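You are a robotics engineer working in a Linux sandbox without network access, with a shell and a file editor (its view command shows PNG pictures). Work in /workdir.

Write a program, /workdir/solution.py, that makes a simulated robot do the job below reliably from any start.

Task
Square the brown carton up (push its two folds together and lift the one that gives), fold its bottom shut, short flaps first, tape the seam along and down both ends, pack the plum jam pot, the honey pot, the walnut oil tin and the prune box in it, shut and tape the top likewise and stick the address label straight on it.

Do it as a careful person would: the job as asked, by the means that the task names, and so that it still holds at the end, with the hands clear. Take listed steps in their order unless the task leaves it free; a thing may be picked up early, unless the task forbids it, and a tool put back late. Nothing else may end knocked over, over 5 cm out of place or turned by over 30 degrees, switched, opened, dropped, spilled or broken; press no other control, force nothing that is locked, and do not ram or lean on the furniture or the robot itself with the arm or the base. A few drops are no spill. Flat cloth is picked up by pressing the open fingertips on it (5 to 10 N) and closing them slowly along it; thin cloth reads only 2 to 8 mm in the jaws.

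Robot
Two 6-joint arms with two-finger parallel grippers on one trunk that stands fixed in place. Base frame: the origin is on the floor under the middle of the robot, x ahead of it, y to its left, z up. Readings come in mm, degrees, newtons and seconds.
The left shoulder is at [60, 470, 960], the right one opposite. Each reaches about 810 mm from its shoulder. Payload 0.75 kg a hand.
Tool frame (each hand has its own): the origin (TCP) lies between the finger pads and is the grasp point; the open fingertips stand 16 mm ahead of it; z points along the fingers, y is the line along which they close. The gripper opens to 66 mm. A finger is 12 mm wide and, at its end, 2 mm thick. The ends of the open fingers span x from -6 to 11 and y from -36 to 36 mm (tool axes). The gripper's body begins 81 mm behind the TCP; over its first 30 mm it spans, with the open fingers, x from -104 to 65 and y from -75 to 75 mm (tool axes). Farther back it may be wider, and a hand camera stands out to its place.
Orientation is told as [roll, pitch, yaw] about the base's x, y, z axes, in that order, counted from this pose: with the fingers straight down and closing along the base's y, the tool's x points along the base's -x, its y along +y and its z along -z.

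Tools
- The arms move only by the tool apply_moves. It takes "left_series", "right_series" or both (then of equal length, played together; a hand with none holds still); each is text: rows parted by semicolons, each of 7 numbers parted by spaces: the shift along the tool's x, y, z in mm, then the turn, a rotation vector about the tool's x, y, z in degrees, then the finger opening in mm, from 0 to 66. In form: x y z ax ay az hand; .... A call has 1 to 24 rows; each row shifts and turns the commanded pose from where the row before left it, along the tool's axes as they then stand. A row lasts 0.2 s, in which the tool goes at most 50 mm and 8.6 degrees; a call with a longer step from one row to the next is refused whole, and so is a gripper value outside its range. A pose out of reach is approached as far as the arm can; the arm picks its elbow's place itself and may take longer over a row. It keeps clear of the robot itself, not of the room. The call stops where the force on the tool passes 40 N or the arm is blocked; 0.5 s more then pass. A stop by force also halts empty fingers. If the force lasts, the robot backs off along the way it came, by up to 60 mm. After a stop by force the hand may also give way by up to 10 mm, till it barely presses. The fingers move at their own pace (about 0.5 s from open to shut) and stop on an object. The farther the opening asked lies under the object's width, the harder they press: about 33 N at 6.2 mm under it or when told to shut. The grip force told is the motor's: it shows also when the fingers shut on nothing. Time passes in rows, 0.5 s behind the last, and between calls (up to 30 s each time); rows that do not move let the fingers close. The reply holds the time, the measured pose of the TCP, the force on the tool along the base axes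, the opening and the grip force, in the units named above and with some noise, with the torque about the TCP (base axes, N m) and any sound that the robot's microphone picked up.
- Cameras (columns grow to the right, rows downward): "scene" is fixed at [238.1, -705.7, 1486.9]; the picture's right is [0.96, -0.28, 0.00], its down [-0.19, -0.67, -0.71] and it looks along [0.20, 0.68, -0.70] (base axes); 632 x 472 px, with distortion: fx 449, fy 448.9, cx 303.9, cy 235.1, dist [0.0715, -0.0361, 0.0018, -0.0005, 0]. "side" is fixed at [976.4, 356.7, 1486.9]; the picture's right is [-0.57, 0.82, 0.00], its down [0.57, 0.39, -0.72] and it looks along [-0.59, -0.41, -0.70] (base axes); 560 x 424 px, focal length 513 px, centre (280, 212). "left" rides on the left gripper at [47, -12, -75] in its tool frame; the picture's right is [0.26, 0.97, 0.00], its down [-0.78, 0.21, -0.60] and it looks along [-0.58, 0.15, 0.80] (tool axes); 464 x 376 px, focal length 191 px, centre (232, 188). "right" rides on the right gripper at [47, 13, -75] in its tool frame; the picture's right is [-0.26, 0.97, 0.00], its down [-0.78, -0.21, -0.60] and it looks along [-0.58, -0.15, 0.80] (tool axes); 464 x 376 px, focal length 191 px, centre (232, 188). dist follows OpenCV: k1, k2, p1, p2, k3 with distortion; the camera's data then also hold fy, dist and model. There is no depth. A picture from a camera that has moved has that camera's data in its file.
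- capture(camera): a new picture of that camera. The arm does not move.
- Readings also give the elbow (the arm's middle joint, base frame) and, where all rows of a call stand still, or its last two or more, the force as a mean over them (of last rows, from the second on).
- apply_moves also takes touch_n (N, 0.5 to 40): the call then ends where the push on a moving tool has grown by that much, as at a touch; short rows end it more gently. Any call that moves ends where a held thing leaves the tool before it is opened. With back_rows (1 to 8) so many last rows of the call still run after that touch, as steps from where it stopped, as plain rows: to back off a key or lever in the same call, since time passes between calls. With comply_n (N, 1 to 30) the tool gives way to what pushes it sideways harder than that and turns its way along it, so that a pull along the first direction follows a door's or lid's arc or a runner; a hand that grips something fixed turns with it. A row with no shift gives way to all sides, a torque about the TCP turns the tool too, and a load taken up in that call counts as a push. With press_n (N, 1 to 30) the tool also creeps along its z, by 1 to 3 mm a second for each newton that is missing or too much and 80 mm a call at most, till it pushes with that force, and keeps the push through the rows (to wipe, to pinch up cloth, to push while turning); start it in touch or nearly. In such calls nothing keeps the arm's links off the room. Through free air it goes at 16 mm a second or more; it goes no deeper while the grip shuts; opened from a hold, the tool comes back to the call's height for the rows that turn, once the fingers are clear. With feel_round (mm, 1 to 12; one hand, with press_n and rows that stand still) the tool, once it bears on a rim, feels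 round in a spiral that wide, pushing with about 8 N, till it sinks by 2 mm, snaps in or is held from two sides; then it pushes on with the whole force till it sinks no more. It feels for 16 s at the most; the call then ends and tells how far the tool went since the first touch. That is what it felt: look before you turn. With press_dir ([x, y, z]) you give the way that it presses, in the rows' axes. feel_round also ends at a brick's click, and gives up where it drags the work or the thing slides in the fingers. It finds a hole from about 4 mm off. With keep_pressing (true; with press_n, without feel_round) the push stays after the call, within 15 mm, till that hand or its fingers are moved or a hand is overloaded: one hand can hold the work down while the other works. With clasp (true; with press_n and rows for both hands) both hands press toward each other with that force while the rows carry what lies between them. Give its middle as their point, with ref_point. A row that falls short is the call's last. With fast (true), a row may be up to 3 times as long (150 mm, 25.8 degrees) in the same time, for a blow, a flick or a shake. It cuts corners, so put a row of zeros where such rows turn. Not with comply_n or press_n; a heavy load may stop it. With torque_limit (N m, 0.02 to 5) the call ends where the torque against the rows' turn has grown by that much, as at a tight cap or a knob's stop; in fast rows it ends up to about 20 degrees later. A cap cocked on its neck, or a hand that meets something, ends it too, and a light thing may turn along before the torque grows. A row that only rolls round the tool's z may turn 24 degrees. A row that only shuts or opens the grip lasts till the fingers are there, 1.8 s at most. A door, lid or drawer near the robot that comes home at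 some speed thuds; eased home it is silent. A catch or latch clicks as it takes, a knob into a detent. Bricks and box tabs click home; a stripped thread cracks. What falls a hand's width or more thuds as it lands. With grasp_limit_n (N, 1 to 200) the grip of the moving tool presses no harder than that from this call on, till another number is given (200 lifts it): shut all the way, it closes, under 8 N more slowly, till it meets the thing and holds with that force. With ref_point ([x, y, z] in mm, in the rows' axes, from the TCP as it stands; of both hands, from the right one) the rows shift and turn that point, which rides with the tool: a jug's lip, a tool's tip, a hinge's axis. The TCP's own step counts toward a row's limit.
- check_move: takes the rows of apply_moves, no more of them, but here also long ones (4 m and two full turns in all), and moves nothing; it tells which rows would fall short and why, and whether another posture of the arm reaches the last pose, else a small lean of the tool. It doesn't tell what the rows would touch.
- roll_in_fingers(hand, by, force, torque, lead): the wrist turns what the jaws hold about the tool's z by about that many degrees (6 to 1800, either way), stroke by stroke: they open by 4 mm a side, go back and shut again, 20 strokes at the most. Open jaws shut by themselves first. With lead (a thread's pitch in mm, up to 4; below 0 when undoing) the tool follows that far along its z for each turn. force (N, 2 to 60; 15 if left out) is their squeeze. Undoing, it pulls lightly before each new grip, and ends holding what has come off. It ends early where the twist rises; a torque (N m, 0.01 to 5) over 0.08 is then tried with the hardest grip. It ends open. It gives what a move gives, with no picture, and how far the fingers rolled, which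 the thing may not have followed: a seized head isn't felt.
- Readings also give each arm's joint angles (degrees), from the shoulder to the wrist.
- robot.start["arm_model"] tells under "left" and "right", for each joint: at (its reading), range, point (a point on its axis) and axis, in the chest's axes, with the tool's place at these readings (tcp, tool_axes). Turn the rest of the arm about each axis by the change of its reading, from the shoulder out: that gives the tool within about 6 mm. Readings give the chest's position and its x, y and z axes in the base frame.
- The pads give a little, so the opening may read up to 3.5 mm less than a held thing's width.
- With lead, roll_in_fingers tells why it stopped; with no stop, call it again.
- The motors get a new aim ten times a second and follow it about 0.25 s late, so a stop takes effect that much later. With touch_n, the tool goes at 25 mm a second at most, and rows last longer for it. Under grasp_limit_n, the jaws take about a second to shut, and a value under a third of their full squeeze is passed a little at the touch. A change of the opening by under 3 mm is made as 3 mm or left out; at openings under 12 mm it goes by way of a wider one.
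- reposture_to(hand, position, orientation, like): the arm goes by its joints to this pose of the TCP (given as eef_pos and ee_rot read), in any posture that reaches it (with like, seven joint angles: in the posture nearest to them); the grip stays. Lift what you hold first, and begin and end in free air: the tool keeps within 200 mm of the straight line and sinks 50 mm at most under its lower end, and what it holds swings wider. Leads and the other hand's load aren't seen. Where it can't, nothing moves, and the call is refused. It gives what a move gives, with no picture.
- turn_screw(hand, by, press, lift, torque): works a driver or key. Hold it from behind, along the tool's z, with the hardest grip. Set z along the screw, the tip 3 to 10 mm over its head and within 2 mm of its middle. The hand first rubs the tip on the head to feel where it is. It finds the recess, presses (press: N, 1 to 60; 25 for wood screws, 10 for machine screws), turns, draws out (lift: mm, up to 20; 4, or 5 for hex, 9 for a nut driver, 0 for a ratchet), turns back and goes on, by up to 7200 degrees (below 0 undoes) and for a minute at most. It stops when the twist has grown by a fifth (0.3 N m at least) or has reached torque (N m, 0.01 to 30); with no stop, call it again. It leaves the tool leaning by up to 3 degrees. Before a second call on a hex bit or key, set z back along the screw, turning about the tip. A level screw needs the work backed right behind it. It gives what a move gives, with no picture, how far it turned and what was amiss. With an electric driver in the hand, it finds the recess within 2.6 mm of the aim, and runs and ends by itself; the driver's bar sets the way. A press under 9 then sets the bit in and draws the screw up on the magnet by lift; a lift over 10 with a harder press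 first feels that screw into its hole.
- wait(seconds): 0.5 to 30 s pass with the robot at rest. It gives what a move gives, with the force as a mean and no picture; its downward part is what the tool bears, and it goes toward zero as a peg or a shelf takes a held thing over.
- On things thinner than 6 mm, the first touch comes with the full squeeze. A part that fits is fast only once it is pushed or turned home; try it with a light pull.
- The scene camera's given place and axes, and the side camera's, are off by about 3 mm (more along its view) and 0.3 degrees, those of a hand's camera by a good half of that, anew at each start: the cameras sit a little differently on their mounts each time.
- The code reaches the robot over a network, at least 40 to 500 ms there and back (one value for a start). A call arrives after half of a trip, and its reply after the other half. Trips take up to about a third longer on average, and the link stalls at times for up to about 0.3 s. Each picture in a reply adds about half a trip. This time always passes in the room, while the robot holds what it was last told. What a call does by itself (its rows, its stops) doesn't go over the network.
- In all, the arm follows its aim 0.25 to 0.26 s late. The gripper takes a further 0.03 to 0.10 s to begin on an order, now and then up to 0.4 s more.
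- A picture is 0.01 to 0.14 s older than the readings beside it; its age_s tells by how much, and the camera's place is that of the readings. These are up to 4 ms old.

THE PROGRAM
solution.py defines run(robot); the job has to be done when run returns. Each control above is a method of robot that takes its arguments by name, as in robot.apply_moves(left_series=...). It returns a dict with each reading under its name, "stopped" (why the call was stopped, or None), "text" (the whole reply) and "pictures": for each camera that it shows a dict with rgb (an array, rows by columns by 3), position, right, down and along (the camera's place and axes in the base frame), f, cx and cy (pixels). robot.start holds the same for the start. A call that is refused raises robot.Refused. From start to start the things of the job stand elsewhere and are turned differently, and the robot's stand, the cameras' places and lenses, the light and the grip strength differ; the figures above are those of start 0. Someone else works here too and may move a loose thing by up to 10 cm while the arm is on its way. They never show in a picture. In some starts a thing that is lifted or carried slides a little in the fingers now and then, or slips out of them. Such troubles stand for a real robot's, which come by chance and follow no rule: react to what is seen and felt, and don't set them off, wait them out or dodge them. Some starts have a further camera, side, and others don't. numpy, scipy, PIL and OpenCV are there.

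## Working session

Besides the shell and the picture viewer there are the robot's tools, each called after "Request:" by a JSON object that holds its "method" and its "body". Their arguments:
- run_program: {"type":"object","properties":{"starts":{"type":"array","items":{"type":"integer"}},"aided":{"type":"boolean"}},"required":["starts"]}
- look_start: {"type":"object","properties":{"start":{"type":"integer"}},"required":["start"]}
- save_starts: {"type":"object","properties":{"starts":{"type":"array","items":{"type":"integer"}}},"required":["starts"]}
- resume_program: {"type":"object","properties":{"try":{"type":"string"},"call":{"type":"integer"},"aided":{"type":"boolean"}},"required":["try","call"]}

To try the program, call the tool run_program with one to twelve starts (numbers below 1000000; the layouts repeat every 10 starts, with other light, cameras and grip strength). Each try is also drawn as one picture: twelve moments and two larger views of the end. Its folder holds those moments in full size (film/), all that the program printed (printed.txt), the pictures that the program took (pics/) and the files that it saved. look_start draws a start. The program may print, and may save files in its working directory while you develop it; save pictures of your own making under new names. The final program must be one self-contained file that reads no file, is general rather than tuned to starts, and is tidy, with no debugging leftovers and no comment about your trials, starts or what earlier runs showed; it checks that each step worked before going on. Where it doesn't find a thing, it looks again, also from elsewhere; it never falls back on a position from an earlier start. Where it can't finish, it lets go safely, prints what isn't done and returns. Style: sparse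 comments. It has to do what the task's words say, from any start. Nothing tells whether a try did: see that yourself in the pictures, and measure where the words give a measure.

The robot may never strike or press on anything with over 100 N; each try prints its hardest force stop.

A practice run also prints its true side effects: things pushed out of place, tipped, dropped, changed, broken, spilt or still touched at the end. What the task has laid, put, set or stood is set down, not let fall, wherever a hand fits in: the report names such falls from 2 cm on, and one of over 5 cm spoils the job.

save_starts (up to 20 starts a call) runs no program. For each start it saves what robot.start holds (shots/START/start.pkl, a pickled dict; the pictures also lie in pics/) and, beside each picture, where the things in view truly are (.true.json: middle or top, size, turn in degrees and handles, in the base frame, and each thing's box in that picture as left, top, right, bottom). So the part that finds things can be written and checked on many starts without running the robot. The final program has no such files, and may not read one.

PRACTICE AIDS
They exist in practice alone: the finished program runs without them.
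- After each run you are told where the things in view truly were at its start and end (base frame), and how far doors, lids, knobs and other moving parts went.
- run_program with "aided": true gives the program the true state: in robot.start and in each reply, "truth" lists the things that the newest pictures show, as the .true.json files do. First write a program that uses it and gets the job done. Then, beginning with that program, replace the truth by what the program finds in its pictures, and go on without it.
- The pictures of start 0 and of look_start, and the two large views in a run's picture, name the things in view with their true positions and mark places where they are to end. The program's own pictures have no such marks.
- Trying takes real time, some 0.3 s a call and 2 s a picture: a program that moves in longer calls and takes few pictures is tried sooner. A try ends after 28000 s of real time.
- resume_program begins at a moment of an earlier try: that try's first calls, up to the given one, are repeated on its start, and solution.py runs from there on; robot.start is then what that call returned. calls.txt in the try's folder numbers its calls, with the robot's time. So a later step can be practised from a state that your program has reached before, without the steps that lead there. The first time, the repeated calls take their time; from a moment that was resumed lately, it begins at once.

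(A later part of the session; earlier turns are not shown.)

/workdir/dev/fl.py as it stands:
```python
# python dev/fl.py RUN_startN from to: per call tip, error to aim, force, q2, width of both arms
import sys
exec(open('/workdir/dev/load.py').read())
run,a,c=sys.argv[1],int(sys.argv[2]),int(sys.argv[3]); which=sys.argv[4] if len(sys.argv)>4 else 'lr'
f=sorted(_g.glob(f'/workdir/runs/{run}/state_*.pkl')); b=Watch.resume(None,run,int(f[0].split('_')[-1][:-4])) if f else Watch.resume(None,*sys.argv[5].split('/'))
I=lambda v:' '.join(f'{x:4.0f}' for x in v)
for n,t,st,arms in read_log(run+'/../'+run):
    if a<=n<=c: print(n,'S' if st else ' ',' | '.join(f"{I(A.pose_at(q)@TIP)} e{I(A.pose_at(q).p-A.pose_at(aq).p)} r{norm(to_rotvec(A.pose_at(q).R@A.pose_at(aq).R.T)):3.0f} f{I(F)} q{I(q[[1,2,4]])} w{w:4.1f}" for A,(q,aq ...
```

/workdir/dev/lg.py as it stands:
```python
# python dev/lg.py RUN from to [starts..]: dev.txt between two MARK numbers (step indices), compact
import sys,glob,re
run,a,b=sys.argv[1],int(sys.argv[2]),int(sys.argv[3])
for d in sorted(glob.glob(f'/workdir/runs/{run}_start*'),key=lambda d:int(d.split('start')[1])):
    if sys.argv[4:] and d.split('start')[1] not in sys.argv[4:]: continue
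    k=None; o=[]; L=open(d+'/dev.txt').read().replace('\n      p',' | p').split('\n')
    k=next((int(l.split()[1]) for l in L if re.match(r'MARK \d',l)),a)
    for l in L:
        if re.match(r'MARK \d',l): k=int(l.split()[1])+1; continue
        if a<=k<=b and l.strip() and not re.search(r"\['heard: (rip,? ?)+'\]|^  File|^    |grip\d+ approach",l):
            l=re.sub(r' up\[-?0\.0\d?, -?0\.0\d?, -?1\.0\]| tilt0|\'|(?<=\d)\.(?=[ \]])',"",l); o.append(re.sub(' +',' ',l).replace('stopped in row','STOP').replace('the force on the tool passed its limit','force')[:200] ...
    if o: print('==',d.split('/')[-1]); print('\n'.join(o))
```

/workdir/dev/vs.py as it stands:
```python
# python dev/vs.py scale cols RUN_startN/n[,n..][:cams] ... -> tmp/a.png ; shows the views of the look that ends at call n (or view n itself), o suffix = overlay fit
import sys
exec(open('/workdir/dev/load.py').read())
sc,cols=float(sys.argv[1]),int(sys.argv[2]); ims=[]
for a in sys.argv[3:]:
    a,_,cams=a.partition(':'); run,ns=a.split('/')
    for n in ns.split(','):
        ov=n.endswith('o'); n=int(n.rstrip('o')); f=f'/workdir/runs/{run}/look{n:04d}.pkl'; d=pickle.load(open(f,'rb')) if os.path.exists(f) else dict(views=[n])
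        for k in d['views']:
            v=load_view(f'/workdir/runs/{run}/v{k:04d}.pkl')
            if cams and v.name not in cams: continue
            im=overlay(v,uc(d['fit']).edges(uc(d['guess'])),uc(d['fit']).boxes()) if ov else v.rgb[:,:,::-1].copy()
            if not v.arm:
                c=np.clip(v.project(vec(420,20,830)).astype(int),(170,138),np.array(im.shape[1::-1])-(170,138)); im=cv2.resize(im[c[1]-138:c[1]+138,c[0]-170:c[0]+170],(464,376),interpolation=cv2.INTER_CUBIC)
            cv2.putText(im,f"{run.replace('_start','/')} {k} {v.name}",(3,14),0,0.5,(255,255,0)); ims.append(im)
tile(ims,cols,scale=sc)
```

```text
truly, at the start (base frame, mm): brown carton middle [411.0, 33.0, 742.0], turned -90.0 degrees; plum jam pot middle [374.0, 249.0, 771.0], turned 139.0 degrees; brown carton inside top [367.0, 33.0, 818.0], turned -90.0 degrees; honey pot middle [379.0, 347.0, 771.0], turned -51.0 degrees; walnut oil tin middle [469.0, 249.0, 770.0], turned 35.0 degrees; prune box middle [576.0, 292.0, 760.0], turned 17.0 degrees; address label middle [518.0, -339.0, 815.0], turned -107.0 degrees; brown carton left wall middle [411.0, 69.0, 748.0], turned to 2.0 degrees (shut 90.0, open 0.0); brown carton left bottom flap middle [326.0, 68.0, 748.0], turned to 0.0 degrees (shut 90.0, open 0.0); brown carton back bottom flap middle [323.0, -117.0, 751.0], turned to 0.0 degrees (shut 90.0, open 0.0); brown carton left top flap middle [496.0, 69.0, 748.0], turned to 0.0 degrees (shut 90.0, open 0.0); brown carton front bottom flap middle [323.0, 33.0, 742.0], turned to 0.0 degrees (shut 90.0, open 0.0); brown carton right bottom flap middle [328.0, -152.0, 744.0], turned to -0.0 degrees (shut 90.0, open 0.0); brown carton back wall middle [412.0, -116.0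, 751.0], turned to 178.0 degrees (shut 90.0, open 0.0); brown carton front top flap middle [500.0, 34.0, 742.0], turned to 0.0 degrees (shut 90.0, open 0.0); brown carton right wall middle [412.0, -152.0, 744.0], turned to 2.0 degrees (shut 90.0, open 0.0)
truly, at the end (base frame, mm): brown carton middle [440.0, 47.0, 742.0], turned -80.0 degrees; plum jam pot middle [374.0, 249.0, 771.0], turned 139.0 degrees; brown carton inside top [396.0, 39.0, 819.0], turned -80.0 degrees; honey pot middle [379.0, 347.0, 771.0], turned -51.0 degrees; walnut oil tin middle [465.0, 267.0, 770.0], turned 27.0 degrees; prune box middle [576.0, 292.0, 760.0], turned 17.0 degrees; address label middle [518.0, -339.0, 815.0], turned -107.0 degrees; brown carton back bottom flap middle [375.0, -38.0, 903.0], turned to -42.5 degrees (shut 90.0, open 0.0); brown carton back wall middle [453.0, -25.0, 877.0], turned to 118.9 degrees (shut 90.0, open 0.0); brown carton right bottom flap middle [382.0, -116.0, 807.0], turned to -3.7 degrees (shut 90.0, open 0.0); brown carton right wall middle [465.0, -99.0, 809.0], turned to 61.1 degrees (shut 90.0, open 0.0); brown carton back top flap middle [540.0, -9.0, 877.0], turned to -0.8 degrees (shut 90.0, open 0.0); brown carton left bottom flap middle [343.0, 107.0, 811.0], turned to -0.4 degrees (shut 90.0, open 0.0); brown carton left wall middle [427.0, 121.0, 810.0], turned to 61.1 degrees (shut 90.0, open 0.0); brown carton right top flap middle [549.0, -84.0, 809.0], turned to 1.3 degrees (shut 90.0, open 0.0); brown carton left top flap middle [511.0, 136.0, 811.0], turned to -1.2 degrees (shut 90.0, open 0.0)
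truly, parts that move: brown carton left wall turns from 90 (shut) to 0 (open) degrees: 2 at the start, 2 to 120.8 on the way, 61.1 at the end; brown carton left bottom flap turns from 90 (shut) to 0 (open) degrees: 0 at the start, -0.5 to 0 on the way, -0.4 at the end; brown carton back bottom flap turns from 90 (shut) to 0 (open) degrees: 0 at the start, -91.2 to 0 on the way, -42.5 at the end; brown carton left top flap turns from 90 (shut) to 0 (open) degrees: 0 at the start, -2.2 to 0 on the way, -1.2 at the end; brown carton front bottom flap turns from 90 (shut) to 0 (open) degrees: 0 at the start, -6.1 to 5.8 on the way, -0.2 at the end; brown carton right bottom flap turns from 90 (shut) to 0 (open) degrees: -0 at the start, -16.2 to 0.4 on the way, -3.7 at the end; brown carton back wall turns from 90 (shut) to 0 (open) degrees: 178 at the start, 59.2 to 178 on the way, 118.9 at the end; brown carton front top flap turns from 90 (shut) to 0 (open) degrees: 0 at the start, 0 to 6.1 on the way, 1.5 at the end
FAILED square the carton up at 313: Failure('the carton does not open')

start 29: the program ran to its end; ended at 589 s after 322 calls; force stops 0; side effects: none; picture: runs/084_start29/film.png
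truly, at the start (base frame, mm): brown carton middle [444.0, 6.0, 742.0], turned -82.0 degrees; plum jam pot middle [325.0, 234.0, 771.0], turned 32.0 degrees; brown carton inside top [400.0, 0.0, 818.0], turned -82.0 degrees; honey pot middle [423.0, 269.0, 771.0], turned -94.0 degrees; walnut oil tin middle [532.0, 248.0, 770.0], turned 94.0 degrees; prune box middle [423.0, 367.0, 760.0], turned -140.0 degrees; address label middle [530.0, -350.0, 815.0], turned -100.0 degrees; brown carton back bottom flap middle [378.0, -155.0, 751.0], turned to 0.0 degrees (shut 90.0, open 0.0); brown carton right bottom flap middle [387.0, -189.0, 744.0], turned to -0.0 degrees (shut 90.0, open 0.0); brown carton front bottom flap middle [356.0, -7.0, 742.0], turned to 0.0 degrees (shut 90.0, open 0.0); brown carton back wall middle [466.0, -142.0, 751.0], turned to 178.0 degrees (shut 90.0, open 0.0); brown carton left bottom flap middle [355.0, 29.0, 748.0], turned to 0.0 degrees (shut 90.0, open 0.0); brown carton left wall middle [439.0, 41.0, 748.0], turned to 2.0 degrees (shut 90.0, open 0.0); brown carton back top flap middle [554.0, -129.0, 751.0], turned to 0.0 degrees (shut 90.0, open 0.0); brown carton front top flap middle [532.0, 19.0, 742.0], turned to 0.0 degrees (shut 90.0, open 0.0); brown carton left top flap middle [523.0, 53.0, 748.0], turned to 0.0 degrees (shut 90.0, open 0.0)
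truly, at the end (base frame, mm): brown carton middle [453.0, 53.0, 742.0], turned -83.0 degrees; plum jam pot middle [325.0, 234.0, 771.0], turned 32.0 degrees; brown carton inside top [409.0, 48.0, 819.0], turned -83.0 degrees; honey pot middle [423.0, 269.0, 771.0], turned -94.0 degrees; walnut oil tin middle [532.0, 257.0, 770.0], turned 84.0 degrees; prune box middle [423.0, 367.0, 760.0], turned -140.0 degrees; address label middle [530.0, -350.0, 815.0], turned -100.0 degrees; brown carton back bottom flap middle [384.0, -28.0, 903.0], turned to -43.1 degrees (shut 90.0, open 0.0); brown carton back wall middle [462.0, -19.0, 877.0], turned to 118.8 degrees (shut 90.0, open 0.0); brown carton right bottom flap middle [387.0, -106.0, 807.0], turned to -3.7 degrees (shut 90.0, open 0.0); brown carton right wall middle [471.0, -94.0, 809.0], turned to 61.2 degrees (shut 90.0, open 0.0); brown carton back top flap middle [550.0, -8.0, 878.0], turned to -0.8 degrees (shut 90.0, open 0.0); brown carton left bottom flap middle [360.0, 118.0, 811.0], turned to -0.4 degrees (shut 90.0, open 0.0); brown carton left wall middle [444.0, 128.0, 810.0], turned to 61.2 degrees (shut 90.0, open 0.0); brown carton right top flap middle [555.0, -83.0, 809.0], turned to 1.3 degrees (shut 90.0, open 0.0); brown carton left top flap middle [529.0, 139.0, 811.0], turned to -1.3 degrees (shut 90.0, open 0.0)
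truly, parts that move: brown carton back bottom flap turns from 90 (shut) to 0 (open) degrees: 0 at the start, -91.4 to 0 on the way, -43.1 at the end; brown carton right bottom flap turns from 90 (shut) to 0 (open) degrees: -0 at the start, -16.1 to 0.2 on the way, -3.7 at the end; brown carton front bottom flap turns from 90 (shut) to 0 (open) degrees: 0 at the start, -5.5 to 5.9 on the way, -0.1 at the end; brown carton back wall turns from 90 (shut) to 0 (open) degrees: 178 at the start, 59.8 to 178 on the way, 118.8 at the end; brown carton left bottom flap turns from 90 (shut) to 0 (open) degrees: 0 at the start, -0.4 to 0 on the way, -0.4 at the end; brown carton left wall turns from 90 (shut) to 0 (open) degrees: 2 at the start, 2 to 120.2 on the way, 61.2 at the end; brown carton back top flap turns from 90 (shut) to 0 (open) degrees: 0 at the start, -2.3 to 0 on the way, -0.8 at the end; brown carton front top flap turns from 90 (shut) to 0 (open) degrees: 0 at the start, 0 to 5.7 on the way, 2.2 at the end
FAILED square the carton up at 314: Failure('the carton does not open')

start 30: the program ran to its end; ended at 253 s after 185 calls; force stops 4, the hardest at 40 N; side effects: none; picture: runs/084_start30/film.png
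truly, at the start (base frame, mm): brown carton middle [469.0, 26.0, 742.0], turned -91.0 degrees; plum jam pot middle [469.0, 216.0, 771.0], turned -115.0 degrees; brown carton inside top [424.0, 26.0, 818.0], turned -91.0 degrees; honey pot middle [355.0, 342.0, 771.0], turned 12.0 degrees; walnut oil tin middle [372.0, 255.0, 770.0], turned -86.0 degrees; prune box middle [448.0, 350.0, 760.0], turned 174.0 degrees; address label middle [397.0, -390.0, 815.0], turned -80.0 degrees; brown carton back bottom flap middle [378.0, -123.0, 751.0], turned to 0.0 degrees (shut 90.0, open 0.0); brown carton back wall middle [467.0, -124.0, 751.0], turned to 178.0 degrees (shut 90.0, open 0.0); brown carton front bottom flap middle [380.0, 27.0, 742.0], turned to 0.0 degrees (shut 90.0, open 0.0); brown carton back top flap middle [556.0, -125.0, 751.0], turned to 0.0 degrees (shut 90.0, open 0.0); brown carton left bottom flap middle [384.0, 62.0, 748.0], turned to 0.0 degrees (shut 90.0, open 0.0); brown carton left wall middle [469.0, 61.0, 748.0], turned to 2.0 degrees (shut 90.0, open 0.0); brown carton front top flap middle [558.0, 25.0, 742.0], turned to 0.0 degrees (shut 90.0, open 0.0); brown carton left top flap middle [554.0, 60.0, 748.0], turned to 0.0 degrees (shut 90.0, open 0.0); label feeder middle [422.0, -386.0, 777.0], turned -80.0 degrees
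truly, at the end (base frame, mm): brown carton middle [332.0, 129.0, 742.0], turned -70.0 degrees; plum jam pot middle [443.0, 302.0, 771.0], turned -168.0 degrees; brown carton inside top [290.0, 113.0, 819.0], turned -70.0 degrees; honey pot middle [345.0, 363.0, 771.0], turned 20.0 degrees; walnut oil tin middle [357.0, 315.0, 770.0], turned -54.0 degrees; prune box middle [451.0, 370.0, 760.0], turned 176.0 degrees; address label middle [397.0, -390.0, 815.0], turned -80.0 degrees; brown carton back bottom flap middle [293.0, -13.0, 851.0], turned to -21.3 degrees (shut 90.0, open 0.0); brown carton left bottom flap middle [234.0, 148.0, 792.0], turned to -0.8 degrees (shut 90.0, open 0.0); brown carton back wall middle [374.0, 17.0, 836.0], turned to 143.0 degrees (shut 90.0, open 0.0); brown carton left wall middle [314.0, 177.0, 791.0], turned to 37.0 degrees (shut 90.0, open 0.0); brown carton back top flap middle [457.0, 48.0, 836.0], turned to -0.9 degrees (shut 90.0, open 0.0); brown carton left top flap middle [393.0, 208.0, 792.0], turned to -2.8 degrees (shut 90.0, open 0.0); brown carton front bottom flap middle [249.0, 98.0, 741.0], turned to -2.1 degrees (shut 90.0, open 0.0); brown carton right bottom flap middle [313.0, -63.0, 785.0], turned to -5.5 degrees (shut 90.0, open 0.0); brown carton right wall middle [392.0, -31.0, 788.0], turned to 37.0 degrees (shut 90.0, open 0.0)
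truly, parts that move: brown carton back bottom flap turns from 90 (shut) to 0 (open) degrees: 0 at the start, -92.6 to 2.6 on the way, -21.3 at the end; brown carton back wall turns from 90 (shut) to 0 (open) degrees: 178 at the start, 59.4 to 178 on the way, 143 at the end; brown carton front bottom flap turns from 90 (shut) to 0 (open) degrees: 0 at the start, -16.4 to 4.1 on the way, -2.1 at the end; brown carton back top flap turns from 90 (shut) to 0 (open) degrees: 0 at the start, -2.6 to 0 on the way, -0.9 at the end; brown carton left bottom flap turns from 90 (shut) to 0 (open) degrees: 0 at the start, -6.3 to 0 on the way, -0.8 at the end; brown carton left wall turns from 90 (shut) to 0 (open) degrees: 2 at the start, 2 to 120.6 on the way, 37 at the end; brown carton front top flap turns from 90 (shut) to 0 (open) degrees: 0 at the start, 0 to 6 on the way, 4.1 at the end; brown carton left top flap turns from 90 (shut) to 0 (open) degrees: 0 at the start, -2.8 to 0 on the way, -2.8 at the end
FAILED square the carton up at 171: Failure('the left arm was stopped on its way')

start 36: the program ran to its end; ended at 366 s after 191 calls; force stops 4, the hardest at 40 N; side effects: pk carton left bottom is still touched; pk carton front bottom is still touched; picture: runs/084_start36/film.png
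truly, at the start (base frame, mm): brown carton middle [437.0, 58.0, 742.0], turned -84.0 degrees; plum jam pot middle [438.0, 317.0, 771.0], turned -175.0 degrees; brown carton inside top [392.0, 54.0, 818.0], turned -84.0 degrees; honey pot middle [326.0, 291.0, 771.0], turned -158.0 degrees; walnut oil tin middle [502.0, 234.0, 770.0], turned -131.0 degrees; prune box middle [528.0, 382.0, 760.0], turned 49.0 degrees; address label middle [413.0, -366.0, 815.0], turned -73.0 degrees; brown carton back bottom flap middle [364.0, -100.0, 751.0], turned to 0.0 degrees (shut 90.0, open 0.0); brown carton right bottom flap middle [372.0, -135.0, 744.0], turned to -0.0 degrees (shut 90.0, open 0.0); brown carton front bottom flap middle [348.0, 49.0, 742.0], turned to 0.0 degrees (shut 90.0, open 0.0); brown carton left bottom flap middle [348.0, 84.0, 748.0], turned to 0.0 degrees (shut 90.0, open 0.0); brown carton back wall middle [453.0, -91.0, 751.0], turned to 178.0 degrees (shut 90.0, open 0.0); brown carton left wall middle [433.0, 93.0, 748.0], turned to 2.0 degrees (shut 90.0, open 0.0); brown carton right wall middle [457.0, -126.0, 744.0], turned to 2.0 degrees (shut 90.0, open 0.0); brown carton left top flap middle [517.0, 102.0, 748.0], turned to 0.0 degrees (shut 90.0, open 0.0); brown carton back top flap middle [541.0, -81.0, 751.0], turned to 0.0 degrees (shut 90.0, open 0.0)
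truly, at the end (base frame, mm): brown carton middle [314.0, 162.0, 860.0], turned -75.0 degrees; plum jam pot middle [438.0, 317.0, 771.0], turned -175.0 degrees; brown carton inside top [358.0, 165.0, 937.0], turned -75.0 degrees; honey pot middle [315.0, 310.0, 771.0], turned -163.0 degrees; walnut oil tin middle [499.0, 253.0, 770.0], turned -123.0 degrees; prune box middle [528.0, 382.0, 760.0], turned 49.0 degrees; address label middle [413.0, -366.0, 815.0], turned -73.0 degrees; brown carton front bottom flap middle [264.0, 141.0, 930.0], turned to -16.6 degrees (shut 90.0, open 0.0); brown carton left bottom flap middle [293.0, 189.0, 955.0], turned to -1.2 degrees (shut 90.0, open 0.0); brown carton back bottom flap middle [368.0, 22.0, 956.0], turned to -10.1 degrees (shut 90.0, open 0.0); brown carton right bottom flap middle [343.0, -27.0, 925.0], turned to -7.6 degrees (shut 90.0, open 0.0); brown carton left wall middle [332.0, 208.0, 882.0], turned to 23.3 degrees (shut 90.0, open 0.0); brown carton back wall middle [403.0, 40.0, 877.0], turned to 156.7 degrees (shut 90.0, open 0.0); brown carton right wall middle [385.0, -6.0, 855.0], turned to 23.3 degrees (shut 90.0, open 0.0); brown carton front top flap middle [356.0, 182.0, 785.0], turned to 1.4 degrees (shut 90.0, open 0.0); brown carton left top flap middle [372.0, 227.0, 809.0], turned to -1.3 degrees (shut 90.0, open 0.0)
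truly, parts that move: brown carton back bottom flap turns from 90 (shut) to 0 (open) degrees: 0 at the start, -91.4 to 11.9 on the way, -10.1 at the end; brown carton right bottom flap turns from 90 (shut) to 0 (open) degrees: -0 at the start, -19.1 to 0.6 on the way, -7.6 at the end; brown carton front bottom flap turns from 90 (shut) to 0 (open) degrees: 0 at the start, -17.6 to 4.8 on the way, -16.6 at the end; brown carton left bottom flap turns from 90 (shut) to 0 (open) degrees: 0 at the start, -10.4 to 3.1 on the way, -1.2 at the end; brown carton back wall turns from 90 (shut) to 0 (open) degrees: 178 at the start, 60.2 to 178 on the way, 156.7 at the end; brown carton left wall turns from 90 (shut) to 0 (open) degrees: 2 at the start, 2 to 119.8 on the way, 23.3 at the end; brown carton right wall turns from 90 (shut) to 0 (open) degrees: 2 at the start, 2 to 119.8 on the way, 23.3 at the end; brown carton left top flap turns from 90 (shut) to 0 (open) degrees: 0 at the start, -1.3 to 0 on the way, -1.3 at the end
FAILED square the carton up at 180: Failure('the left arm was stopped on its way')
```

```bash
cd /workdir; python dev/lg.py 084 1 1 21 20 | cut -c1-190; grep -h "open_sleeve\|FALSE" runs/084_start2[2-9]/dev.txt | cut -c1-130 | awk 'NR%1==0' | grep -v MARK | head -50
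```

```text
== 084_start20
L75 hold_flat:54 q0.72 n119 err[-0.2, -0.9, -0.1] yaw0.1 sh-0.0 worst1 | p[469.3 -47.3 746.5] az89.5 up[1.0, -0.01, 0.0] sh2 
L84 hold_flat:62 q0.76 n122 err[-0.3, -1.1, -0.1] yaw0.1 sh-0.0 worst1 | p[472.4 -50.6 746.5] az89.7 up[1.0, -0.01, 0.0] sh2 
L102 raise_flap:91 q0.61 n127 err[-1.1, -0.1, -2.7] yaw0.4 tilt3 sh-0.0 worst13 BAD | p[486.9 -51 749 ] az94.5 up[1.0, 0.08, -0.03] sh2 bb=-33
L116 raise_flap:96 q0.68 n171 err[-0.4, 0.2, -0.0] yaw0.1 sh0.0 worst2 | p[471.8 -48.2 746.4] az90.9 up[1.0, 0.01, 0.0] sh2 bb=-44
MARK - open_sleeve 117
L124 take_flap:37 q0.69 n169 err[-0.1, -0.2, 0.1] yaw0.1 sh0.0 worst2 | p[471.7 -48.2 746.3] az90.8 up[1.0, 0.01, 0.0] sh2 bb=-44
 grip129 take_flap:40 r w2.4
L135 open_sleeve:114 q0.62 n123 err[-0.4, 0.3, -6.1] yaw-0.1 tilt3 sh-0.2 {bb: -8} worst15 BAD | p[472.9 -44.8 752.5] az90.7 up[1.0, 0.01, -0.06] sh2 bb=-46
L166 open_sleeve:125 q0.29/0.28 n45 err[42.0, -44.5, -20.2] yaw-0.8 tilt21 sh22.0 {fb: 7, bb: -16} worst121 BAD | p[429.9 44.4 832.5] az91.3 up[0.93, 0.03, -0.35] sh44 fb=-7 bb=-34 rb=-4
 >> 168 stopped (left hand): force at 40 N (t []
FAILED square the carton up at 168: Failure(the left arm was stopped on its way) File "/workdir/src/g_square.py", line 177, in square_up
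 >> 174 STOP 8 (left hand): force a []
 >> 175 STOP 3 (right hand): the arm was blocked; the commanded pose []
 >> 176 STOP 4 (left hand): force a []
 >> 177 STOP 3 (right hand): the arm was blocked; the commanded pose []
 >> 178 STOP 3 (left hand): force a []
 >> 179 STOP 3 (right hand): the arm was blocked; the commanded pose []
== 084_start21
L75 hold_flat:54 q0.68 n115 err[0.3, -1.0, -0.1] yaw-0.2 sh0.0 worst2 | p[478.5 -39.6 746.5] az90.2 up[1.0, 0.0, 0.0] sh2 
L84 hold_flat:62 q0.68 n116 err[-0.3, -1.5, -0.1] yaw-0.2 sh-0.0 worst2 | p[481.5 -42.6 746.5] az90.2 up[1.0, 0.0, -0.0] sh2 
L102 raise_flap:91 q0.54 n97 err[0.3, 0.0, -2.6] yaw-0.9 tilt2 sh-0.0 worst12 BAD | p[491.9 -44.4 749 ] az93.8 up[1.0, 0.07, -0.03] sh2 bb=-33
L116 raise_flap:96 q0.62 n138 err[1.0, 0.0, 0.1] yaw-0.3 sh0.0 worst3 | p[469.3 -52.3 746.3] az90.7 up[1.0, 0.01, 0.0] sh2 bb=-46
MARK - open_sleeve 117
L124 take_flap:37 q0.64 n168 err[0.8, -0.1, 0.1] yaw-0.2 sh0.0 worst2 | p[469.3 -52.3 746.3] az90.7 up[1.0, 0.01, 0.0] sh2 bb=-46
 grip129 take_flap:40 r w2.4
L135 open_sleeve:114 q0.59 n118 err[1.5, 0.5, -4.2] yaw-0.5 tilt3 sh-0.4 worst11 BAD | p[472.4 -47.4 750.6] az90.5 up[1.0, 0.01, -0.04] sh2 bb=-47
L166 open_sleeve:125 q0.19/0.31 n59 err[44.8, -45.4, -19.6] yaw-2.5 tilt21 sh23.9 {fb: 4, bb: -18, rb: 4} worst123 BAD | p[429.2 42.9 831.9] az92.4 up[0.93, 0.04, -0.36] sh42 fb=-4 bb=-32 rb
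L173 open_sleeve:127 q0.38/0.39 n98 err[16.2, -20.3, -17.0] yaw-2.0 tilt11 sh8.3 {bb: -11, rb: 4} worst66 BAD | p[457.7 17.9 829.3] az91.7 up[0.98, 0.04, -0.18] sh58 bb=-39 rb=-4
AGAIN181 open_sleeve:130 q0.62 n146 err[0.1, -1.3, 0.4] yaw0.3 sh0.9 {rb: 4} worst5 | p[455.9 12.8 809.6] az97.0 up[0.99, 0.12, -0.0] sh61 bb=-43 rb=-4
FALSE181 open_sleeve []
MARK - open_sleeve 182
L189 take_flap:37 q0.63 n158 err[0.4, -1.3, 0.2] yaw0.1 sh0.7 {rb: 4} worst5 | p[455.9 12.8 809.7] az97.1 up[0.99, 0.12, -0.0] sh61 bb=-43 rb=-4
 grip194 take_flap:40 r w2.4
L200 open_sleeve:114 q0.64 n138 err[1.3, -0.0, -1.5] yaw-0.4 tilt1 sh-0.7 worst4 | p[470.5 -48.7 747.9] az90.1 up[1.0, 0.0, -0.01] sh3 bb=-49
L230 open_sleeve:125 q0.22/0.28 n55 err[44.7, -47.7, -19.3] yaw-2.7 tilt21 sh23.5 {fb: 4, bb: -18, rb: 5} worst124 BAD | p[427.3 43.4 831.6] az92.3 up[0.93, 0.04, -0.36] sh42 fb=-4 bb=-32 rb
L237 open_sleeve:127 q0.39/0.36 n87 err[15.9, -22.2, -16.6] yaw-1.8 tilt11 sh8.2 {bb: -11, rb: 5} worst66 BAD | p[456.1 17.9 828.8] az91.3 up[0.98, 0.03, -0.18] sh58 ft=2 bb=-39 rb=-6
AGAIN245 open_sleeve:130 q0.63 n148 err[0.2, -1.0, 0.2] yaw0.2 sh0.6 {rb: 5} worst7 | p[454.9 12.8 809.7] az96.9 up[0.99, 0.12, -0.0] sh61 bb=-43 rb=-6
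FALSE245 open_sleeve []
MARK - open_sleeve 246
L253 take_flap:37 q0.60 n153 err[0.8, -1.1, 0.1] yaw0.0 sh0.5 {rb: 5} worst7 | p[454.9 12.8 809.7] az96.9 up[0.99, 0.12, -0.0] sh61 bb=-43 rb=-6
 grip258 take_flap:40 r w2.4
L264 open_sleeve:114 q0.65 n140 err[0.9, 0.1, -1.9] yaw-0.2 tilt1 sh-0.6 worst5 | p[469.8 -45.9 748.3] az89.9 up[1.0, -0.0, -0.02] sh3 bb=-48 rb=-3
L294 open_sleeve:125 q0.22/0.35 n72 err[44.6, -47.3, -19.6] yaw-2.5 tilt20 sh22.8 {fb: 4, bb: -18, rb: 6} worst122 BAD | p[426.2 45.9 831.9] az92.2 up[0.94, 0.04, -0.35] sh43 fb=-4 bb=-32 rb
L301 open_sleeve:127 q0.39/0.40 n100 err[16.8, -22.3, -16.2] yaw-1.5 tilt10 sh8.0 {bb: -11, rb: 6} worst64 BAD | p[454 20.9 828.5] az91.1 up[0.98, 0.02, -0.18] sh58 bb=-39 rb=-6
AGAIN309 open_sleeve:130 q0.60 n148 err[0.4, -1.4, 0.2] yaw0.3 sh0.4 {rb: 6} worst7 | p[452.3 16.2 810 ] az96.1 up[0.99, 0.11, -0.0] sh62 bb=-43 rb=-6
FALSE309 open_sleeve []
FAILED square the carton up at 309: Failure(the carton does not open) File "/workdir/dev/job.py", line 126, in main
L135 open_sleeve:114 q0.60 n121 err[1.0, -0.5, -4.7] yaw-0.4 tilt2 sh-0.2  worst12 BAD
L166 open_sleeve:125 q0.24/0.25 n47 err[40.9, -44.9, -20.0] yaw-1.5 tilt21 sh23.5 {'fb': 5, 'bb': -18} worst124 BAD
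L173 open_sleeve:127 q0.34/0.34 n85 err[17.4, -23.8, -17.4] yaw-2.3 tilt12 sh10.1 {'bb': -12} worst73 BAD
AGAIN181 open_sleeve:130 q0.74 n222 err[0.0, -0.7, -0.1] yaw0.4 tilt0 sh-0.1  worst4 
FALSE181 open_sleeve []
L200 open_sleeve:114 q0.71 n177 err[0.7, -1.0, -1.2] yaw-0.1 tilt0 sh-0.7  worst3 
L230 open_sleeve:125 q0.20/0.20 n45 err[42.0, -46.7, -22.2] yaw-2.0 tilt21 sh22.6 {'fb': 6, 'bb': -17, 'rb': 4} worst127 BAD
L237 open_sleeve:127 q0.33/0.34 n85 err[18.8, -26.0, -19.8] yaw-3.1 tilt12 sh10.0 {'bb': -12, 'rb': 4} worst78 BAD
AGAIN245 open_sleeve:130 q0.74 n219 err[-0.1, -0.8, -0.1] yaw0.4 tilt0 sh-0.0 {'rb': 4} worst4 
FALSE245 open_sleeve []
L264 open_sleeve:114 q0.73 n180 err[0.5, -0.7, -1.3] yaw-0.0 tilt1 sh-0.6  worst4 
L294 open_sleeve:125 q0.24/0.22 n48 err[41.2, -46.3, -20.8] yaw-1.7 tilt21 sh23.2 {'fb': 5, 'bb': -18} worst125 BAD
L301 open_sleeve:127 q0.35/0.34 n86 err[19.3, -27.1, -18.9] yaw-3.0 tilt12 sh9.7 {'bb': -12} worst77 BAD
AGAIN309 open_sleeve:130 q0.75 n222 err[-0.3, -0.3, -0.1] yaw0.1 tilt0 sh-0.2  worst2 
FALSE309 open_sleeve []
    persist(self.open_sleeve, 'the carton does not open')
L135 open_sleeve:114 q0.56 n119 err[1.1, 0.1, -5.5] yaw0.3 tilt3 sh-0.6  worst12 BAD
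L166 open_sleeve:125 q0.16/0.29 n60 err[44.8, -45.9, -20.1] yaw-1.9 tilt21 sh23.0 {'fb': 6, 'bb': -18, 'rb': 5} worst124 BAD
    persist(self.open_sleeve, 'the carton does not open')
  File "/workdir/src/g_square.py", line 126, in open_sleeve
L135 open_sleeve:114 q0.40/0.40 n99 err[0.4, 1.1, -4.2] yaw-0.2 tilt2 sh-0.2 {'bb': -6} worst10 BAD
L166 open_sleeve:125 q0.09/0.09 n22 err[40.4, -45.3, -21.3] yaw-1.2 tilt21 sh22.7 {'fb': 6, 'bb': -18} worst124 BAD
L173 open_sleeve:127 q0.16/0.14 n43 err[15.9, -22.1, -17.4] yaw-1.5 tilt12 sh10.0 {'bb': -12} worst70 BAD
AGAIN189 open_sleeve:130 q0.44/0.47 n151 err[-0.7, 0.7, 0.2] yaw0.2 tilt0 sh0.1  worst2 
FALSE189 open_sleeve []
L208 open_sleeve:114 q0.45 n125 err[0.4, -0.0, -0.8] yaw-0.0 tilt0 sh-0.7  worst3 
L237 open_sleeve:125 q0.10/0.10 n24 err[40.6, -45.4, -21.3] yaw-1.1 tilt21 sh22.5 {'fb': 6, 'bb': -18} worst124 BAD
L244 open_sleeve:127 q0.16/0.16 n47 err[15.7, -21.9, -17.4] yaw-1.4 tilt12 sh9.8 {'bb': -12} worst69 BAD
AGAIN252 open_sleeve:130 q0.46 n145 err[-0.6, 0.3, 0.2] yaw0.1 tilt0 sh0.1  worst2 
FALSE252 open_sleeve []
L271 open_sleeve:114 q0.43/0.43 n117 err[1.3, -0.4, -1.9] yaw0.1 tilt0 sh-1.5  worst5 
L301 open_sleeve:125 q0.10/0.10 n24 err[42.5, -42.9, -21.6] yaw-1.2 tilt21 sh22.5 {'fb': 6, 'bb': -18} worst123 BAD
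L308 open_sleeve:127 q0.15/0.17 n51 err[18.1, -19.6, -17.5] yaw-1.3 tilt12 sh9.5 {'bb': -12} worst68 BAD
AGAIN324 open_sleeve:130 q0.44/0.45 n147 err[-1.4, 0.1, 0.1] yaw0.7 tilt0 sh0.1  worst4 
FALSE324 open_sleeve []
    persist(self.open_sleeve, 'the carton does not open')
L139 open_sleeve:114 q0.63 n140 err[0.1, 0.3, -3.9] yaw0.2 tilt2 sh-0.5  worst9 BAD
L170 open_sleeve:125 q0.16/0.23 n53 err[42.7, -45.8, -22.1] yaw-2.1 tilt21 sh23.2 {'fb': 6, 'bb': -20} worst127 BAD
L177 open_sleeve:127 q0.35/0.35 n103 err[13.4, -16.5, -15.4] yaw-0.9 tilt11 sh9.0 {'bb': -12} worst60 BAD
AGAIN185 open_sleeve:130 q0.75 n236 err[-0.6, 0.5, -0.0] yaw0.1 tilt0 sh0.1  worst2 
FALSE185 open_sleeve []
L204 open_sleeve:114 q0.70 n175 err[-0.9, 0.8, -1.1] yaw0.3 tilt0 sh-1.0  worst5 
L234 open_sleeve:125 q0.16/0.25 n50 err[43.0, -43.9, -19.1] yaw-2.9 tilt21 sh24.2 {'bb': -19} worst122 BAD
L241 open_sleeve:127 q0.34/0.34 n102 err[13.8, -17.9, -15.4] yaw-1.4 tilt11 sh8.9 {'bb': -11} worst61 BAD
AGAIN249 open_sleeve:130 q0.74 n233 err[-0.7, 0.1, 0.1] yaw0.3 tilt0 sh0.1  worst3 
FALSE249 open_sleeve []
L268 open_sleeve:114 q0.72 n180 err[-0.8, 0.7, -0.8] yaw0.1 tilt0 sh-0.7  worst3 
L298 open_sleeve:125 q0.19/0.25 n56 err[41.7, -45.1, -22.4] yaw-2.6 tilt21 sh22.2 {'fb': 6, 'bb': -20} worst126 BAD
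L305 open_sleeve:127 q0.34/0.34 n101 err[12.9, -16.7, -16.2] yaw-1.3 tilt11 sh8.3 {'bb': -12} worst61 BAD
AGAIN313 open_sleeve:130 q0.75 n233 err[-0.5, 0.7, 0.1] yaw0.2 tilt0 sh0.2  worst3 
```

```bash
cd /workdir; grep -n -A28 "def open_sleeve" old/src_083b/g_square.py | cut -c1-190; grep -A1 "open_sleeve\|stand_up" runs/079_start3/dev.txt | cut -c1-170; python dev/fl.py 084_start21 150 172
```

```text
106:    def open_sleeve(self):
107-        """The left hand pins the side on the table; the right lifts the free fold and pushes it toward the other."""
108-        left, right = self.left, self.right
109-        self.take_flap(right, self.by_back_flap)
110-        self.lead({right: [self.by_back_flap(self.lying(OPENING_PLACE, 2, -50))] * 2})
111-        self.look(self.lying(OPENING_PLACE, 2, -50))
112-        crease = self.crease
113-        pin = lambda out, left_by, up, slope: crease @ at_tip(vec(-out, left_by - 68, up), axes(heading(-8, -slope), x=-Y))
114-        self.approach(left, 0, [pin(100, 60, 110, 48), pin(85, 10, 45, 45), pin(50, 0, 2, 41)])
115-        self.lead({left: [pin(85, 10, 45, 45), pin(62, 0, 20, 42), pin(50, 0, 8, 41), pin(50, 0, 8, 41)]}, speed=12)
116-        self.move(left, (left.aim - 6 * Z, 0, -15 * Z), rest=1)
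117-        opened = lambda shear: self.by_back_flap(self.lying(crease, shear, -50))
118-        self.lead({right: [opened(shear) for shear in (6, 12, 20, 30, 40, 50, 62, 75, 88, 100, 112, 120, 120)]}, limit=25)
119-        self.move(right, [opened(shear) for shear in (105, 90, 78, 68)], speed=10, rest=1)
120-        self.move(left, (pin(50, 0, 14, 41), 0, 0 * Z))
121-        self.lead({left: [pin(62, 0, 24, 44), pin(85, 0, 40, 48), pin(102, 5, 50, 50), pin(104, 80, 60, 50)]}, speed=12)
122-        self.look(self.lying(crease, 66, -50))
123-        require(45 < self.carton.shear < 110 and self.holds_card(right), 'the carton has not opened')
124-        self.travel(left, at_tip(vec(340, 260, 1020), slanted(-50, -60)))
125-
126-    def stand_up(self):
127-        """Lifts the sleeve by its flap and stands it on its top flaps."""
128-        right, place = self.right, SQUEEZING_PLACE
129-        self.look()
130-        start, way = self.carton, []
131-        for share in np.linspace(0, 1, 13):
132-            tip, turn = 74 * share, (place.yaw - start.pose.yaw) * np.clip((share - 0.2) / 0.7, 0, 1)
133-            pose = Pose(start.pose.p + share * (place.p - start.pose.p), rot_z(turn) @ rot_y(tip) @ start.pose.R)
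134-            way.append(start.but(pose, folds={BACK: -50 + 9 * (cosd(tip) - 1.4 * sind(tip))}).resting(18))
L134 open_sleeve:111 q0.62 n109 f1 0.2s err[1.7, -0.0, -5.0] yaw-0.2 tilt3 sh-0.6 {'bb': -4} worst12 BAD
      p[473.3 -46.9 751.4] az89.9 up[1.0, -0.0, -0.05] sh3 ft=3 bb=-46
L165 open_sleeve:122 q0.63 n110 f1 0.2s err[2.0, 1.4, -3.0] yaw-0.4 tilt1 sh0.1 {'bb': -5} worst8 
      p[473.9  -2.6 820.9] az90.0 up[1.0, 0.0, -0.07] sh68 ft=3 bb=-49
L172 stand_up:129 q0.62 n140 f1 0.2s err[1.9, 0.8, -3.7] yaw-0.4 tilt2 sh0.6 {'bb': -7} worst10 BAD
      p[473.6  -2.6 821.9] az90.0 up[1.0, 0.0, -0.08] sh68 ft=3 bb=-48
L181 stand_up:138 q0.55 n106 f1 0.2s err[-1.2, 1.5, -0.6] yaw-0.0 tilt1 sh0.4 {'ft': 5, 'lt': 5, 'rb': 6} worst9 
      p[419.  -29.8 867.1] az42.9 up[0.01, -0.01, -1.0] sh68 bb=-34
150    374  -41  743 e   0   -3    3 r  1 f  -3    5   21 q  56   76   47 w 0.0 |  395 -104  913 e  -1    0    3 r  0 f  -8  -11    1 q  12  112   30 w 2.4
151    374  -41  743 e   0   -3    3 r  1 f  -3    4   21 q  56   76   47 w 0.0 |  394  -73  924 e  -2   -0    3 r  0 f  -8  -11   -0 q  16  105   34 w 2.4
152    374  -40  743 e   1   -3    3 r  1 f  -3    5   21 q  56   76   47 w 0.0 |  394  -38  930 e  -3    1    4 r  1 f  -8  -14   -1 q  20   96   38 w 2.4
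153    374  -40  743 e   1   -3    3 r  1 f  -3    3   21 q  56   76   47 w 0.0 |  394   -6  927 e  -4    2    4 r  1 f  -8  -14   -1 q  25   89   41 w 2.4
154    374  -40  743 e   1   -3    3 r  1 f  -2    5   20 q  56   76   47 w 0.0 |  394   23  918 e  -5    2    4 r  0 f  -8  -16   -1 q  30   82   44 w 2.4
155    374  -40  743 e   1   -3    3 r  2 f  -2    5   20 q  56   76   47 w 0.0 |  394   41  909 e  -6    1    4 r  0 f -10  -19    1 q  34   77   45 w 2.4
156    374  -40  743 e   1   -3    3 r  2 f  -3    5   20 q  56   76   47 w 0.0 |  394   42  909 e  -7    2    4 r  0 f -10  -19    1 q  34   76   45 w 2.4
157    374  -41  744 e   1   -3    3 r  1 f  -3    9   22 q  56   75   47 w 0.0 |  394  -89  919 e  -2    1    1 r  0 f   8   14   -6 q  14  108   32 w 2.4
158    372  -42  756 e  -1   -2   -0 r  0 f   3  -11  -12 q  54   75   48 w 0.0 |  397  -92  925 e   2   -2    6 r  1 f   6    6   -2 q  13  108   32 w 2.4
159    365  -37  763 e   4    2   -3 r  1 f   6  -16  -13 q  52   76   49 w 0.0 |  397  -91  928 e   1   -1   10 r  1 f   4    4   -1 q  13  108   32 w 2.4
160    354  -29  778 e  18   12   -6 r  3 f   9  -14  -14 q  48   78   50 w 0.0 |  396  -89  934 e   0    0   15 r  2 f  -1   -0    4 q  12  108   32 w 2.4
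161    345  -21  788 e  35   20   -8 r  4 f  13  -14  -16 q  46   79   53 w 0.0 |  393  -87  936 e  -2    3   18 r  2 f  -4   -2    7 q  12  108   32 w 2.4
162    318   29  816 e  10   -4   11 r  2 f   7  -17   -2 q  33  100   45 w 0.0 |  380  -76  933 e -16   13   15 r  3 f  -4    5    1 q  12  108   32 w 2.8
167    300   70  928 e   8   -4  -52 r 43 f   4   -8   -4 q  11  102   48 w 0.0 |  395  -89  932 e  -1    0   13 r  2 f   0   -0   -0 q  12  108   32 w 2.4
168    286   71  981 e  -3   -1    1 r  1 f   5   -9   -1 q   3  103   48 w 0.0 |  394  -89  932 e  -1    1   13 r  2 f   0   -1    1 q  12  108   32 w 2.4
169    339  258 1021 e  -1   -1    1 r  0 f   8   -6    1 q -20  121   52 w 0.0 |  394  -89  932 e  -1    1   13 r  2 f   0   -1    0 q  12  108   32 w 2.4
```

```bash
cd /workdir; python dev/vs.py 0.8 4 084_start21/166,173
```

```text
(no output)
```

View /workdir/tmp/a.png

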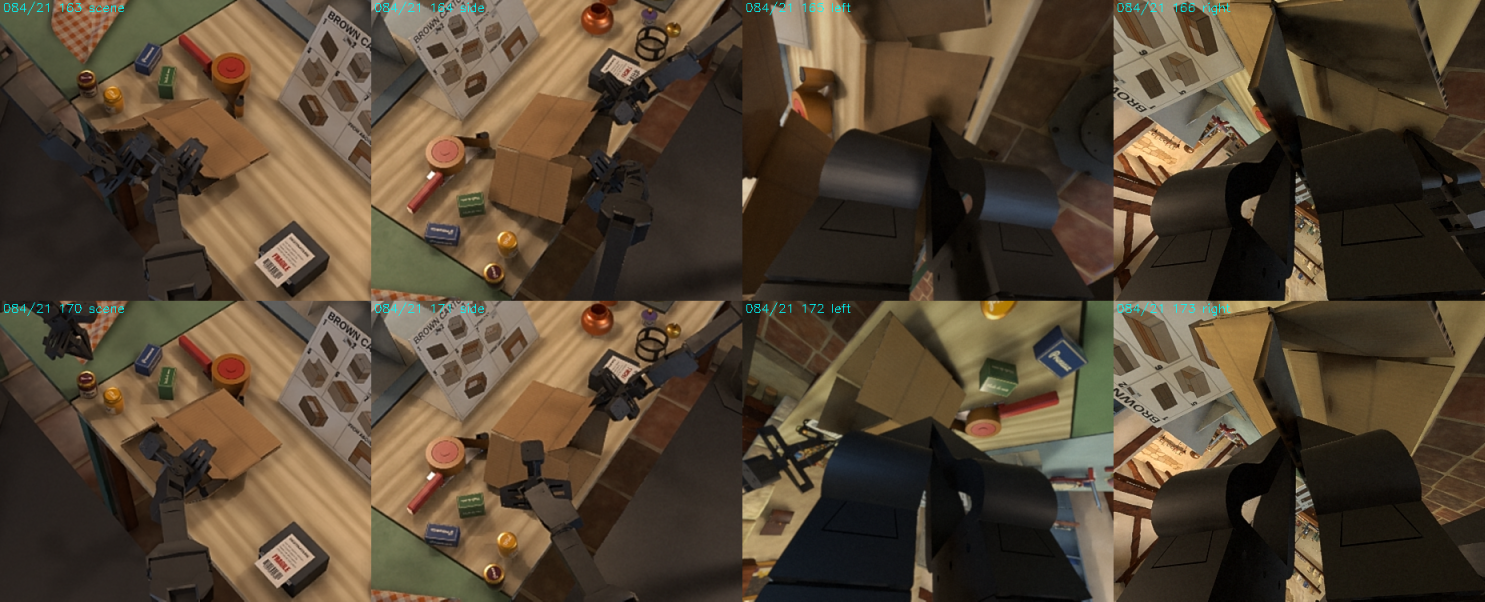

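```bash
cd /workdir; python dev/fl.py 079_start1 135 168; echo; python dev/fl.py 084_start21 136 146; diff <(sed -n 1,105p old/src_083b/g_square.py) <(sed -n 1,108p src/g_square.py) | cut -c1-170 | head -120
```

```text
135    464   30  894 e   2   -0    9 r  1 f  -7    6    4 q  26   97   12 w 0.0 |  393 -183  790 e   2    6   10 r  2 f   1    2    3 q  22  131   24 w 2.5
136    451  -11  911 e -15  -42   23 r 22 f  -5    9    4 q  28   97  -12 w 0.0 |  393 -183  791 e   2    6   10 r  2 f   2    1    3 q  22  131   24 w 2.5
137    327   21  864 e  -1    1   -4 r  1 f  -3   12    0 q  29   93  -51 w 0.0 |  393 -183  790 e   2    6   10 r  2 f   1    1    3 q  22  132   24 w 2.5
138    339  -27  798 e  -0    2   -3 r  1 f  -3   12    4 q  44   80  -50 w 0.0 |  393 -183  790 e   2    6   10 r  2 f   1    2    3 q  22  132   24 w 2.5
139    359  -39  773 e  -2    1   -4 r  1 f  -4   12    6 q  50   76  -49 w 0.0 |  393 -183  789 e   2    5    9 r  2 f   1    2    3 q  22  132   24 w 2.5
140    372  -38  762 e  -1    1   -4 r  0 f  -3   10    5 q  52   75  -48 w 0.0 |  393 -183  789 e   2    5    9 r  2 f  -1    1    3 q  22  132   24 w 2.5
141    373  -39  762 e  -1    1   -3 r  0 f  -4   10    3 q  52   75  -48 w 0.0 |  393 -183  789 e   2    5    9 r  2 f   0    2    3 q  22  132   24 w 2.5
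142    369  -34  743 e  -4    5  -16 r  2 f  -3   11   15 q  54   74  -48 w 0.0 |  392 -183  789 e   1    6    9 r  2 f   1    1    3 q  22  132   24 w 2.5
143    369  -34  742 e  -4    5  -17 r  2 f  -3   10   14 q  54   74  -48 w 0.0 |  394 -182  799 e  -2    5    5 r  1 f  -1    2   -9 q  20  130   18 w 2.5
144    369  -34  742 e  -4    5  -17 r  2 f  -2    9   14 q  54   74  -48 w 0.0 |  394 -179  815 e  -5    6    3 r  1 f  -2    2   -8 q  17  129   15 w 2.5
145    369  -34  743 e  -4    6  -17 r  2 f  -2    7   13 q  54   74  -48 w 0.0 |  397 -173  836 e  -6    7    1 r  1 f   0    3   -8 q  14  128   14 w 2.5
146    370  -35  744 e  -4    4  -16 r  2 f  -1    6   13 q  54   74  -48 w 0.0 |  398 -163  859 e  -8    7   -1 r  2 f   3    6  -12 q  12  125   15 w 2.5
147    370  -35  744 e  -4    4  -16 r  2 f  -0    0   13 q  54   74  -48 w 0.0 |  400 -149  882 e  -9    8   -2 r  1 f   2    6  -15 q  10  120   19 w 2.5
148    369  -36  744 e  -4    3  -15 r  2 f  -0    0   13 q  54   74  -48 w 0.0 |  401 -133  900 e -10    6   -5 r  1 f   2    5  -17 q  10  116   23 w 2.5
149    369  -37  745 e  -4    3  -14 r  2 f  -0    1   12 q  54   74  -48 w 0.0 |  403 -109  920 e -10    3   -5 r  1 f  -8   -5   -6 q  11  110   29 w 2.8
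150    369  -37  745 e  -4    3  -14 r  2 f  -1    2   14 q  54   74  -48 w 0.0 |  405  -78  933 e  -9    0   -5 r  1 f  -9  -11   -9 q  14  102   34 w 2.8
151    369  -36  745 e  -4    3  -14 r  2 f   0    1   12 q  54   74  -48 w 0.0 |  406  -45  940 e  -8   -2   -5 r  1 f  -9  -14   -7 q  19   94   39 w 2.8
152    369  -36  745 e  -4    3  -14 r  2 f  -0    0   13 q  54   74  -48 w 0.0 |  407  -13  937 e  -5   -4   -5 r  1 f -10  -17   -8 q  24   86   43 w 2.8
153    370  -36  745 e  -3    4  -14 r  2 f   0    2   14 q  54   74  -48 w 0.0 |  406   18  929 e  -3   -6   -6 r  2 f -10  -20   -6 q  30   78   46 w 2.8
154    372  -35  745 e  -1    5  -14 r  2 f  -0    2   13 q  54   74  -48 w 0.0 |  407   35  922 e   1   -9   -5 r  2 f -11  -24   -6 q  34   73   48 w 2.8
155    372  -35  745 e  -1    5  -14 r  2 f  -1    2   14 q  54   74  -48 w 0.0 |  407   36  922 e   4  -10   -5 r  2 f -10  -23   -5 q  34   72   48 w 2.8
156    372  -34  744 e  -2    5  -15 r  2 f   1    2   13 q  54   74  -48 w 0.0 |  399  -90  924 e  -5    2   -3 r  1 f  10   16   -9 q  13  106   32 w 2.5
157    370  -35  761 e  -2    3   -7 r  1 f   4  -11  -10 q  52   75  -49 w 0.0 |  402  -92  932 e  -2   -1    4 r  1 f   6    8   -4 q  12  106   32 w 2.5
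158    361  -36  775 e   0    3   -4 r  1 f   5  -15   -9 q  50   75  -49 w 0.0 |  402  -92  932 e  -2   -1    5 r  1 f   6    8   -4 q  12  106   32 w 2.5
159    338  -39  793 e  -1    3   -6 r  0 f   1   -5   -8 q  47   76  -52 w 0.0 |  402  -93  932 e  -2   -1    4 r  1 f   6    8   -4 q  12  107   32 w 2.5
160    323  -35  808 e  -0    2   -5 r  1 f   5  -16   -7 q  44   77  -53 w 0.0 |  402  -93  932 e  -2   -1    4 r  1 f   5    8   -4 q  12  107   32 w 2.5
161    319   39  819 e  -2    2   -5 r  1 f   3  -14   -6 q  31   99  -45 w 0.0 |  402  -93  933 e  -2   -1    5 r  1 f   5    7   -4 q  12  107   32 w 2.5
166    291   43  859 e  -0    1   -5 r  1 f   4  -12   -6 q  25  101  -50 w 0.0 |  403  -93  933 e  -1   -1    5 r  1 f   5    7   -4 q  12  107   31 w 2.5
167    298   29  931 e  -1    1   -3 r  1 f   4  -12   -2 q   8  119  -12 w 0.0 |  403  -93  934 e  -1   -1    6 r  1 f   4    6   -3 q  12  107   31 w 2.5
168    256   47  962 e -39   21   26 r 19 f   4  -11   -2 q  -2  130   12 w 0.0 |  403  -93  934 e  -1   -1    6 r  1 f   4    5   -4 q  12  107   31 w 2.5

136    331   39  854 e  34   -9  -23 r 86 f   1   -1   -8 q  24   96   40 w 0.0 |  395 -183  790 e   4    7    8 r  2 f   0    1    2 q  23  131   24 w 2.4
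137    306   48  883 e   3   -1    3 r  0 f   2   -4   -7 q  22   96   52 w 0.0 |  394 -184  789 e   3    6    7 r  1 f   1    1    1 q  23  131   24 w 2.4
138    325   17  856 e   2   -3    4 r  0 f  -1    3    3 q  30   96   49 w 0.0 |  394 -184  789 e   3    6    7 r  1 f  -0    1    1 q  23  131   24 w 2.4
139    340  -31  790 e   2   -1    3 r  0 f  -1   12    5 q  46   82   49 w 0.0 |  394 -184  789 e   3    6    7 r  1 f   0    0    1 q  23  131   24 w 2.4
140    359  -42  763 e  -1   -3    3 r  0 f  -3   12    5 q  52   77   49 w 0.0 |  394 -184  789 e   3    6    7 r  1 f   0   -1    2 q  23  131   24 w 2.4
141    375  -40  751 e   1   -2    4 r  0 f  -5   13    5 q  55   76   48 w 0.0 |  393 -185  788 e   2    6    7 r  1 f   0   -0    2 q  23  131   24 w 2.4
142    375  -40  751 e   1   -3    4 r  0 f  -4   11    7 q  55   76   48 w 0.0 |  393 -185  788 e   2    6    7 r  1 f  -1    1    2 q  23  131   24 w 2.4
143    373  -40  743 e   0   -2    3 r  0 f  -3    5   20 q  56   76   48 w 0.0 |  393 -185  788 e   2    6    7 r  1 f  -0    1    2 q  23  131   24 w 2.4
144    373  -40  743 e   0   -2    3 r  0 f  -3    6   21 q  56   76   48 w 0.0 |  394 -184  792 e   1    5    3 r  1 f  -0    2   -8 q  22  131   23 w 2.4
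145    373  -40  743 e   0   -2    3 r  0 f  -4    7   21 q  56   76   48 w 0.0 |  394 -182  811 e   1    4    5 r  1 f  -1   -1  -10 q  19  130   21 w 2.4
146    373  -40  743 e   0   -2    3 r  0 f  -3    6   21 q  56   76   48 w 0.0 |  394 -176  829 e   0    3    4 r  1 f   0    1   -9 q  16  129   19 w 2.4
37,38c37
<             self.approach(arm, grip, [grasp(self.carton).ahead(-60), grasp(self.carton)])
<             self.look()
---
>             self.come_to(lambda: {arm: (grip, [grasp(self.carton).ahead(-60), grasp(self.carton)])})
55,56c54
<         self.approach(left, 0, [spot(self.crease, 70), spot(self.crease, 0), spot(OPENING_PLACE, 0)])
<         self.look()
---
>         self.come_to(lambda: {left: (0, [spot(self.crease, 70), spot(self.crease, 0), spot(OPENING_PLACE, 0)])})
98a97,98
>         self.review(BACK)
>         return self.carton.folds[BACK] < -25
104a105,107
> 
>     def onto_front_flap(self, carton):
>         return self.by_front_flap(carton.but(folds={FRONT: min(carton.folds[FRONT], -12)}))
```

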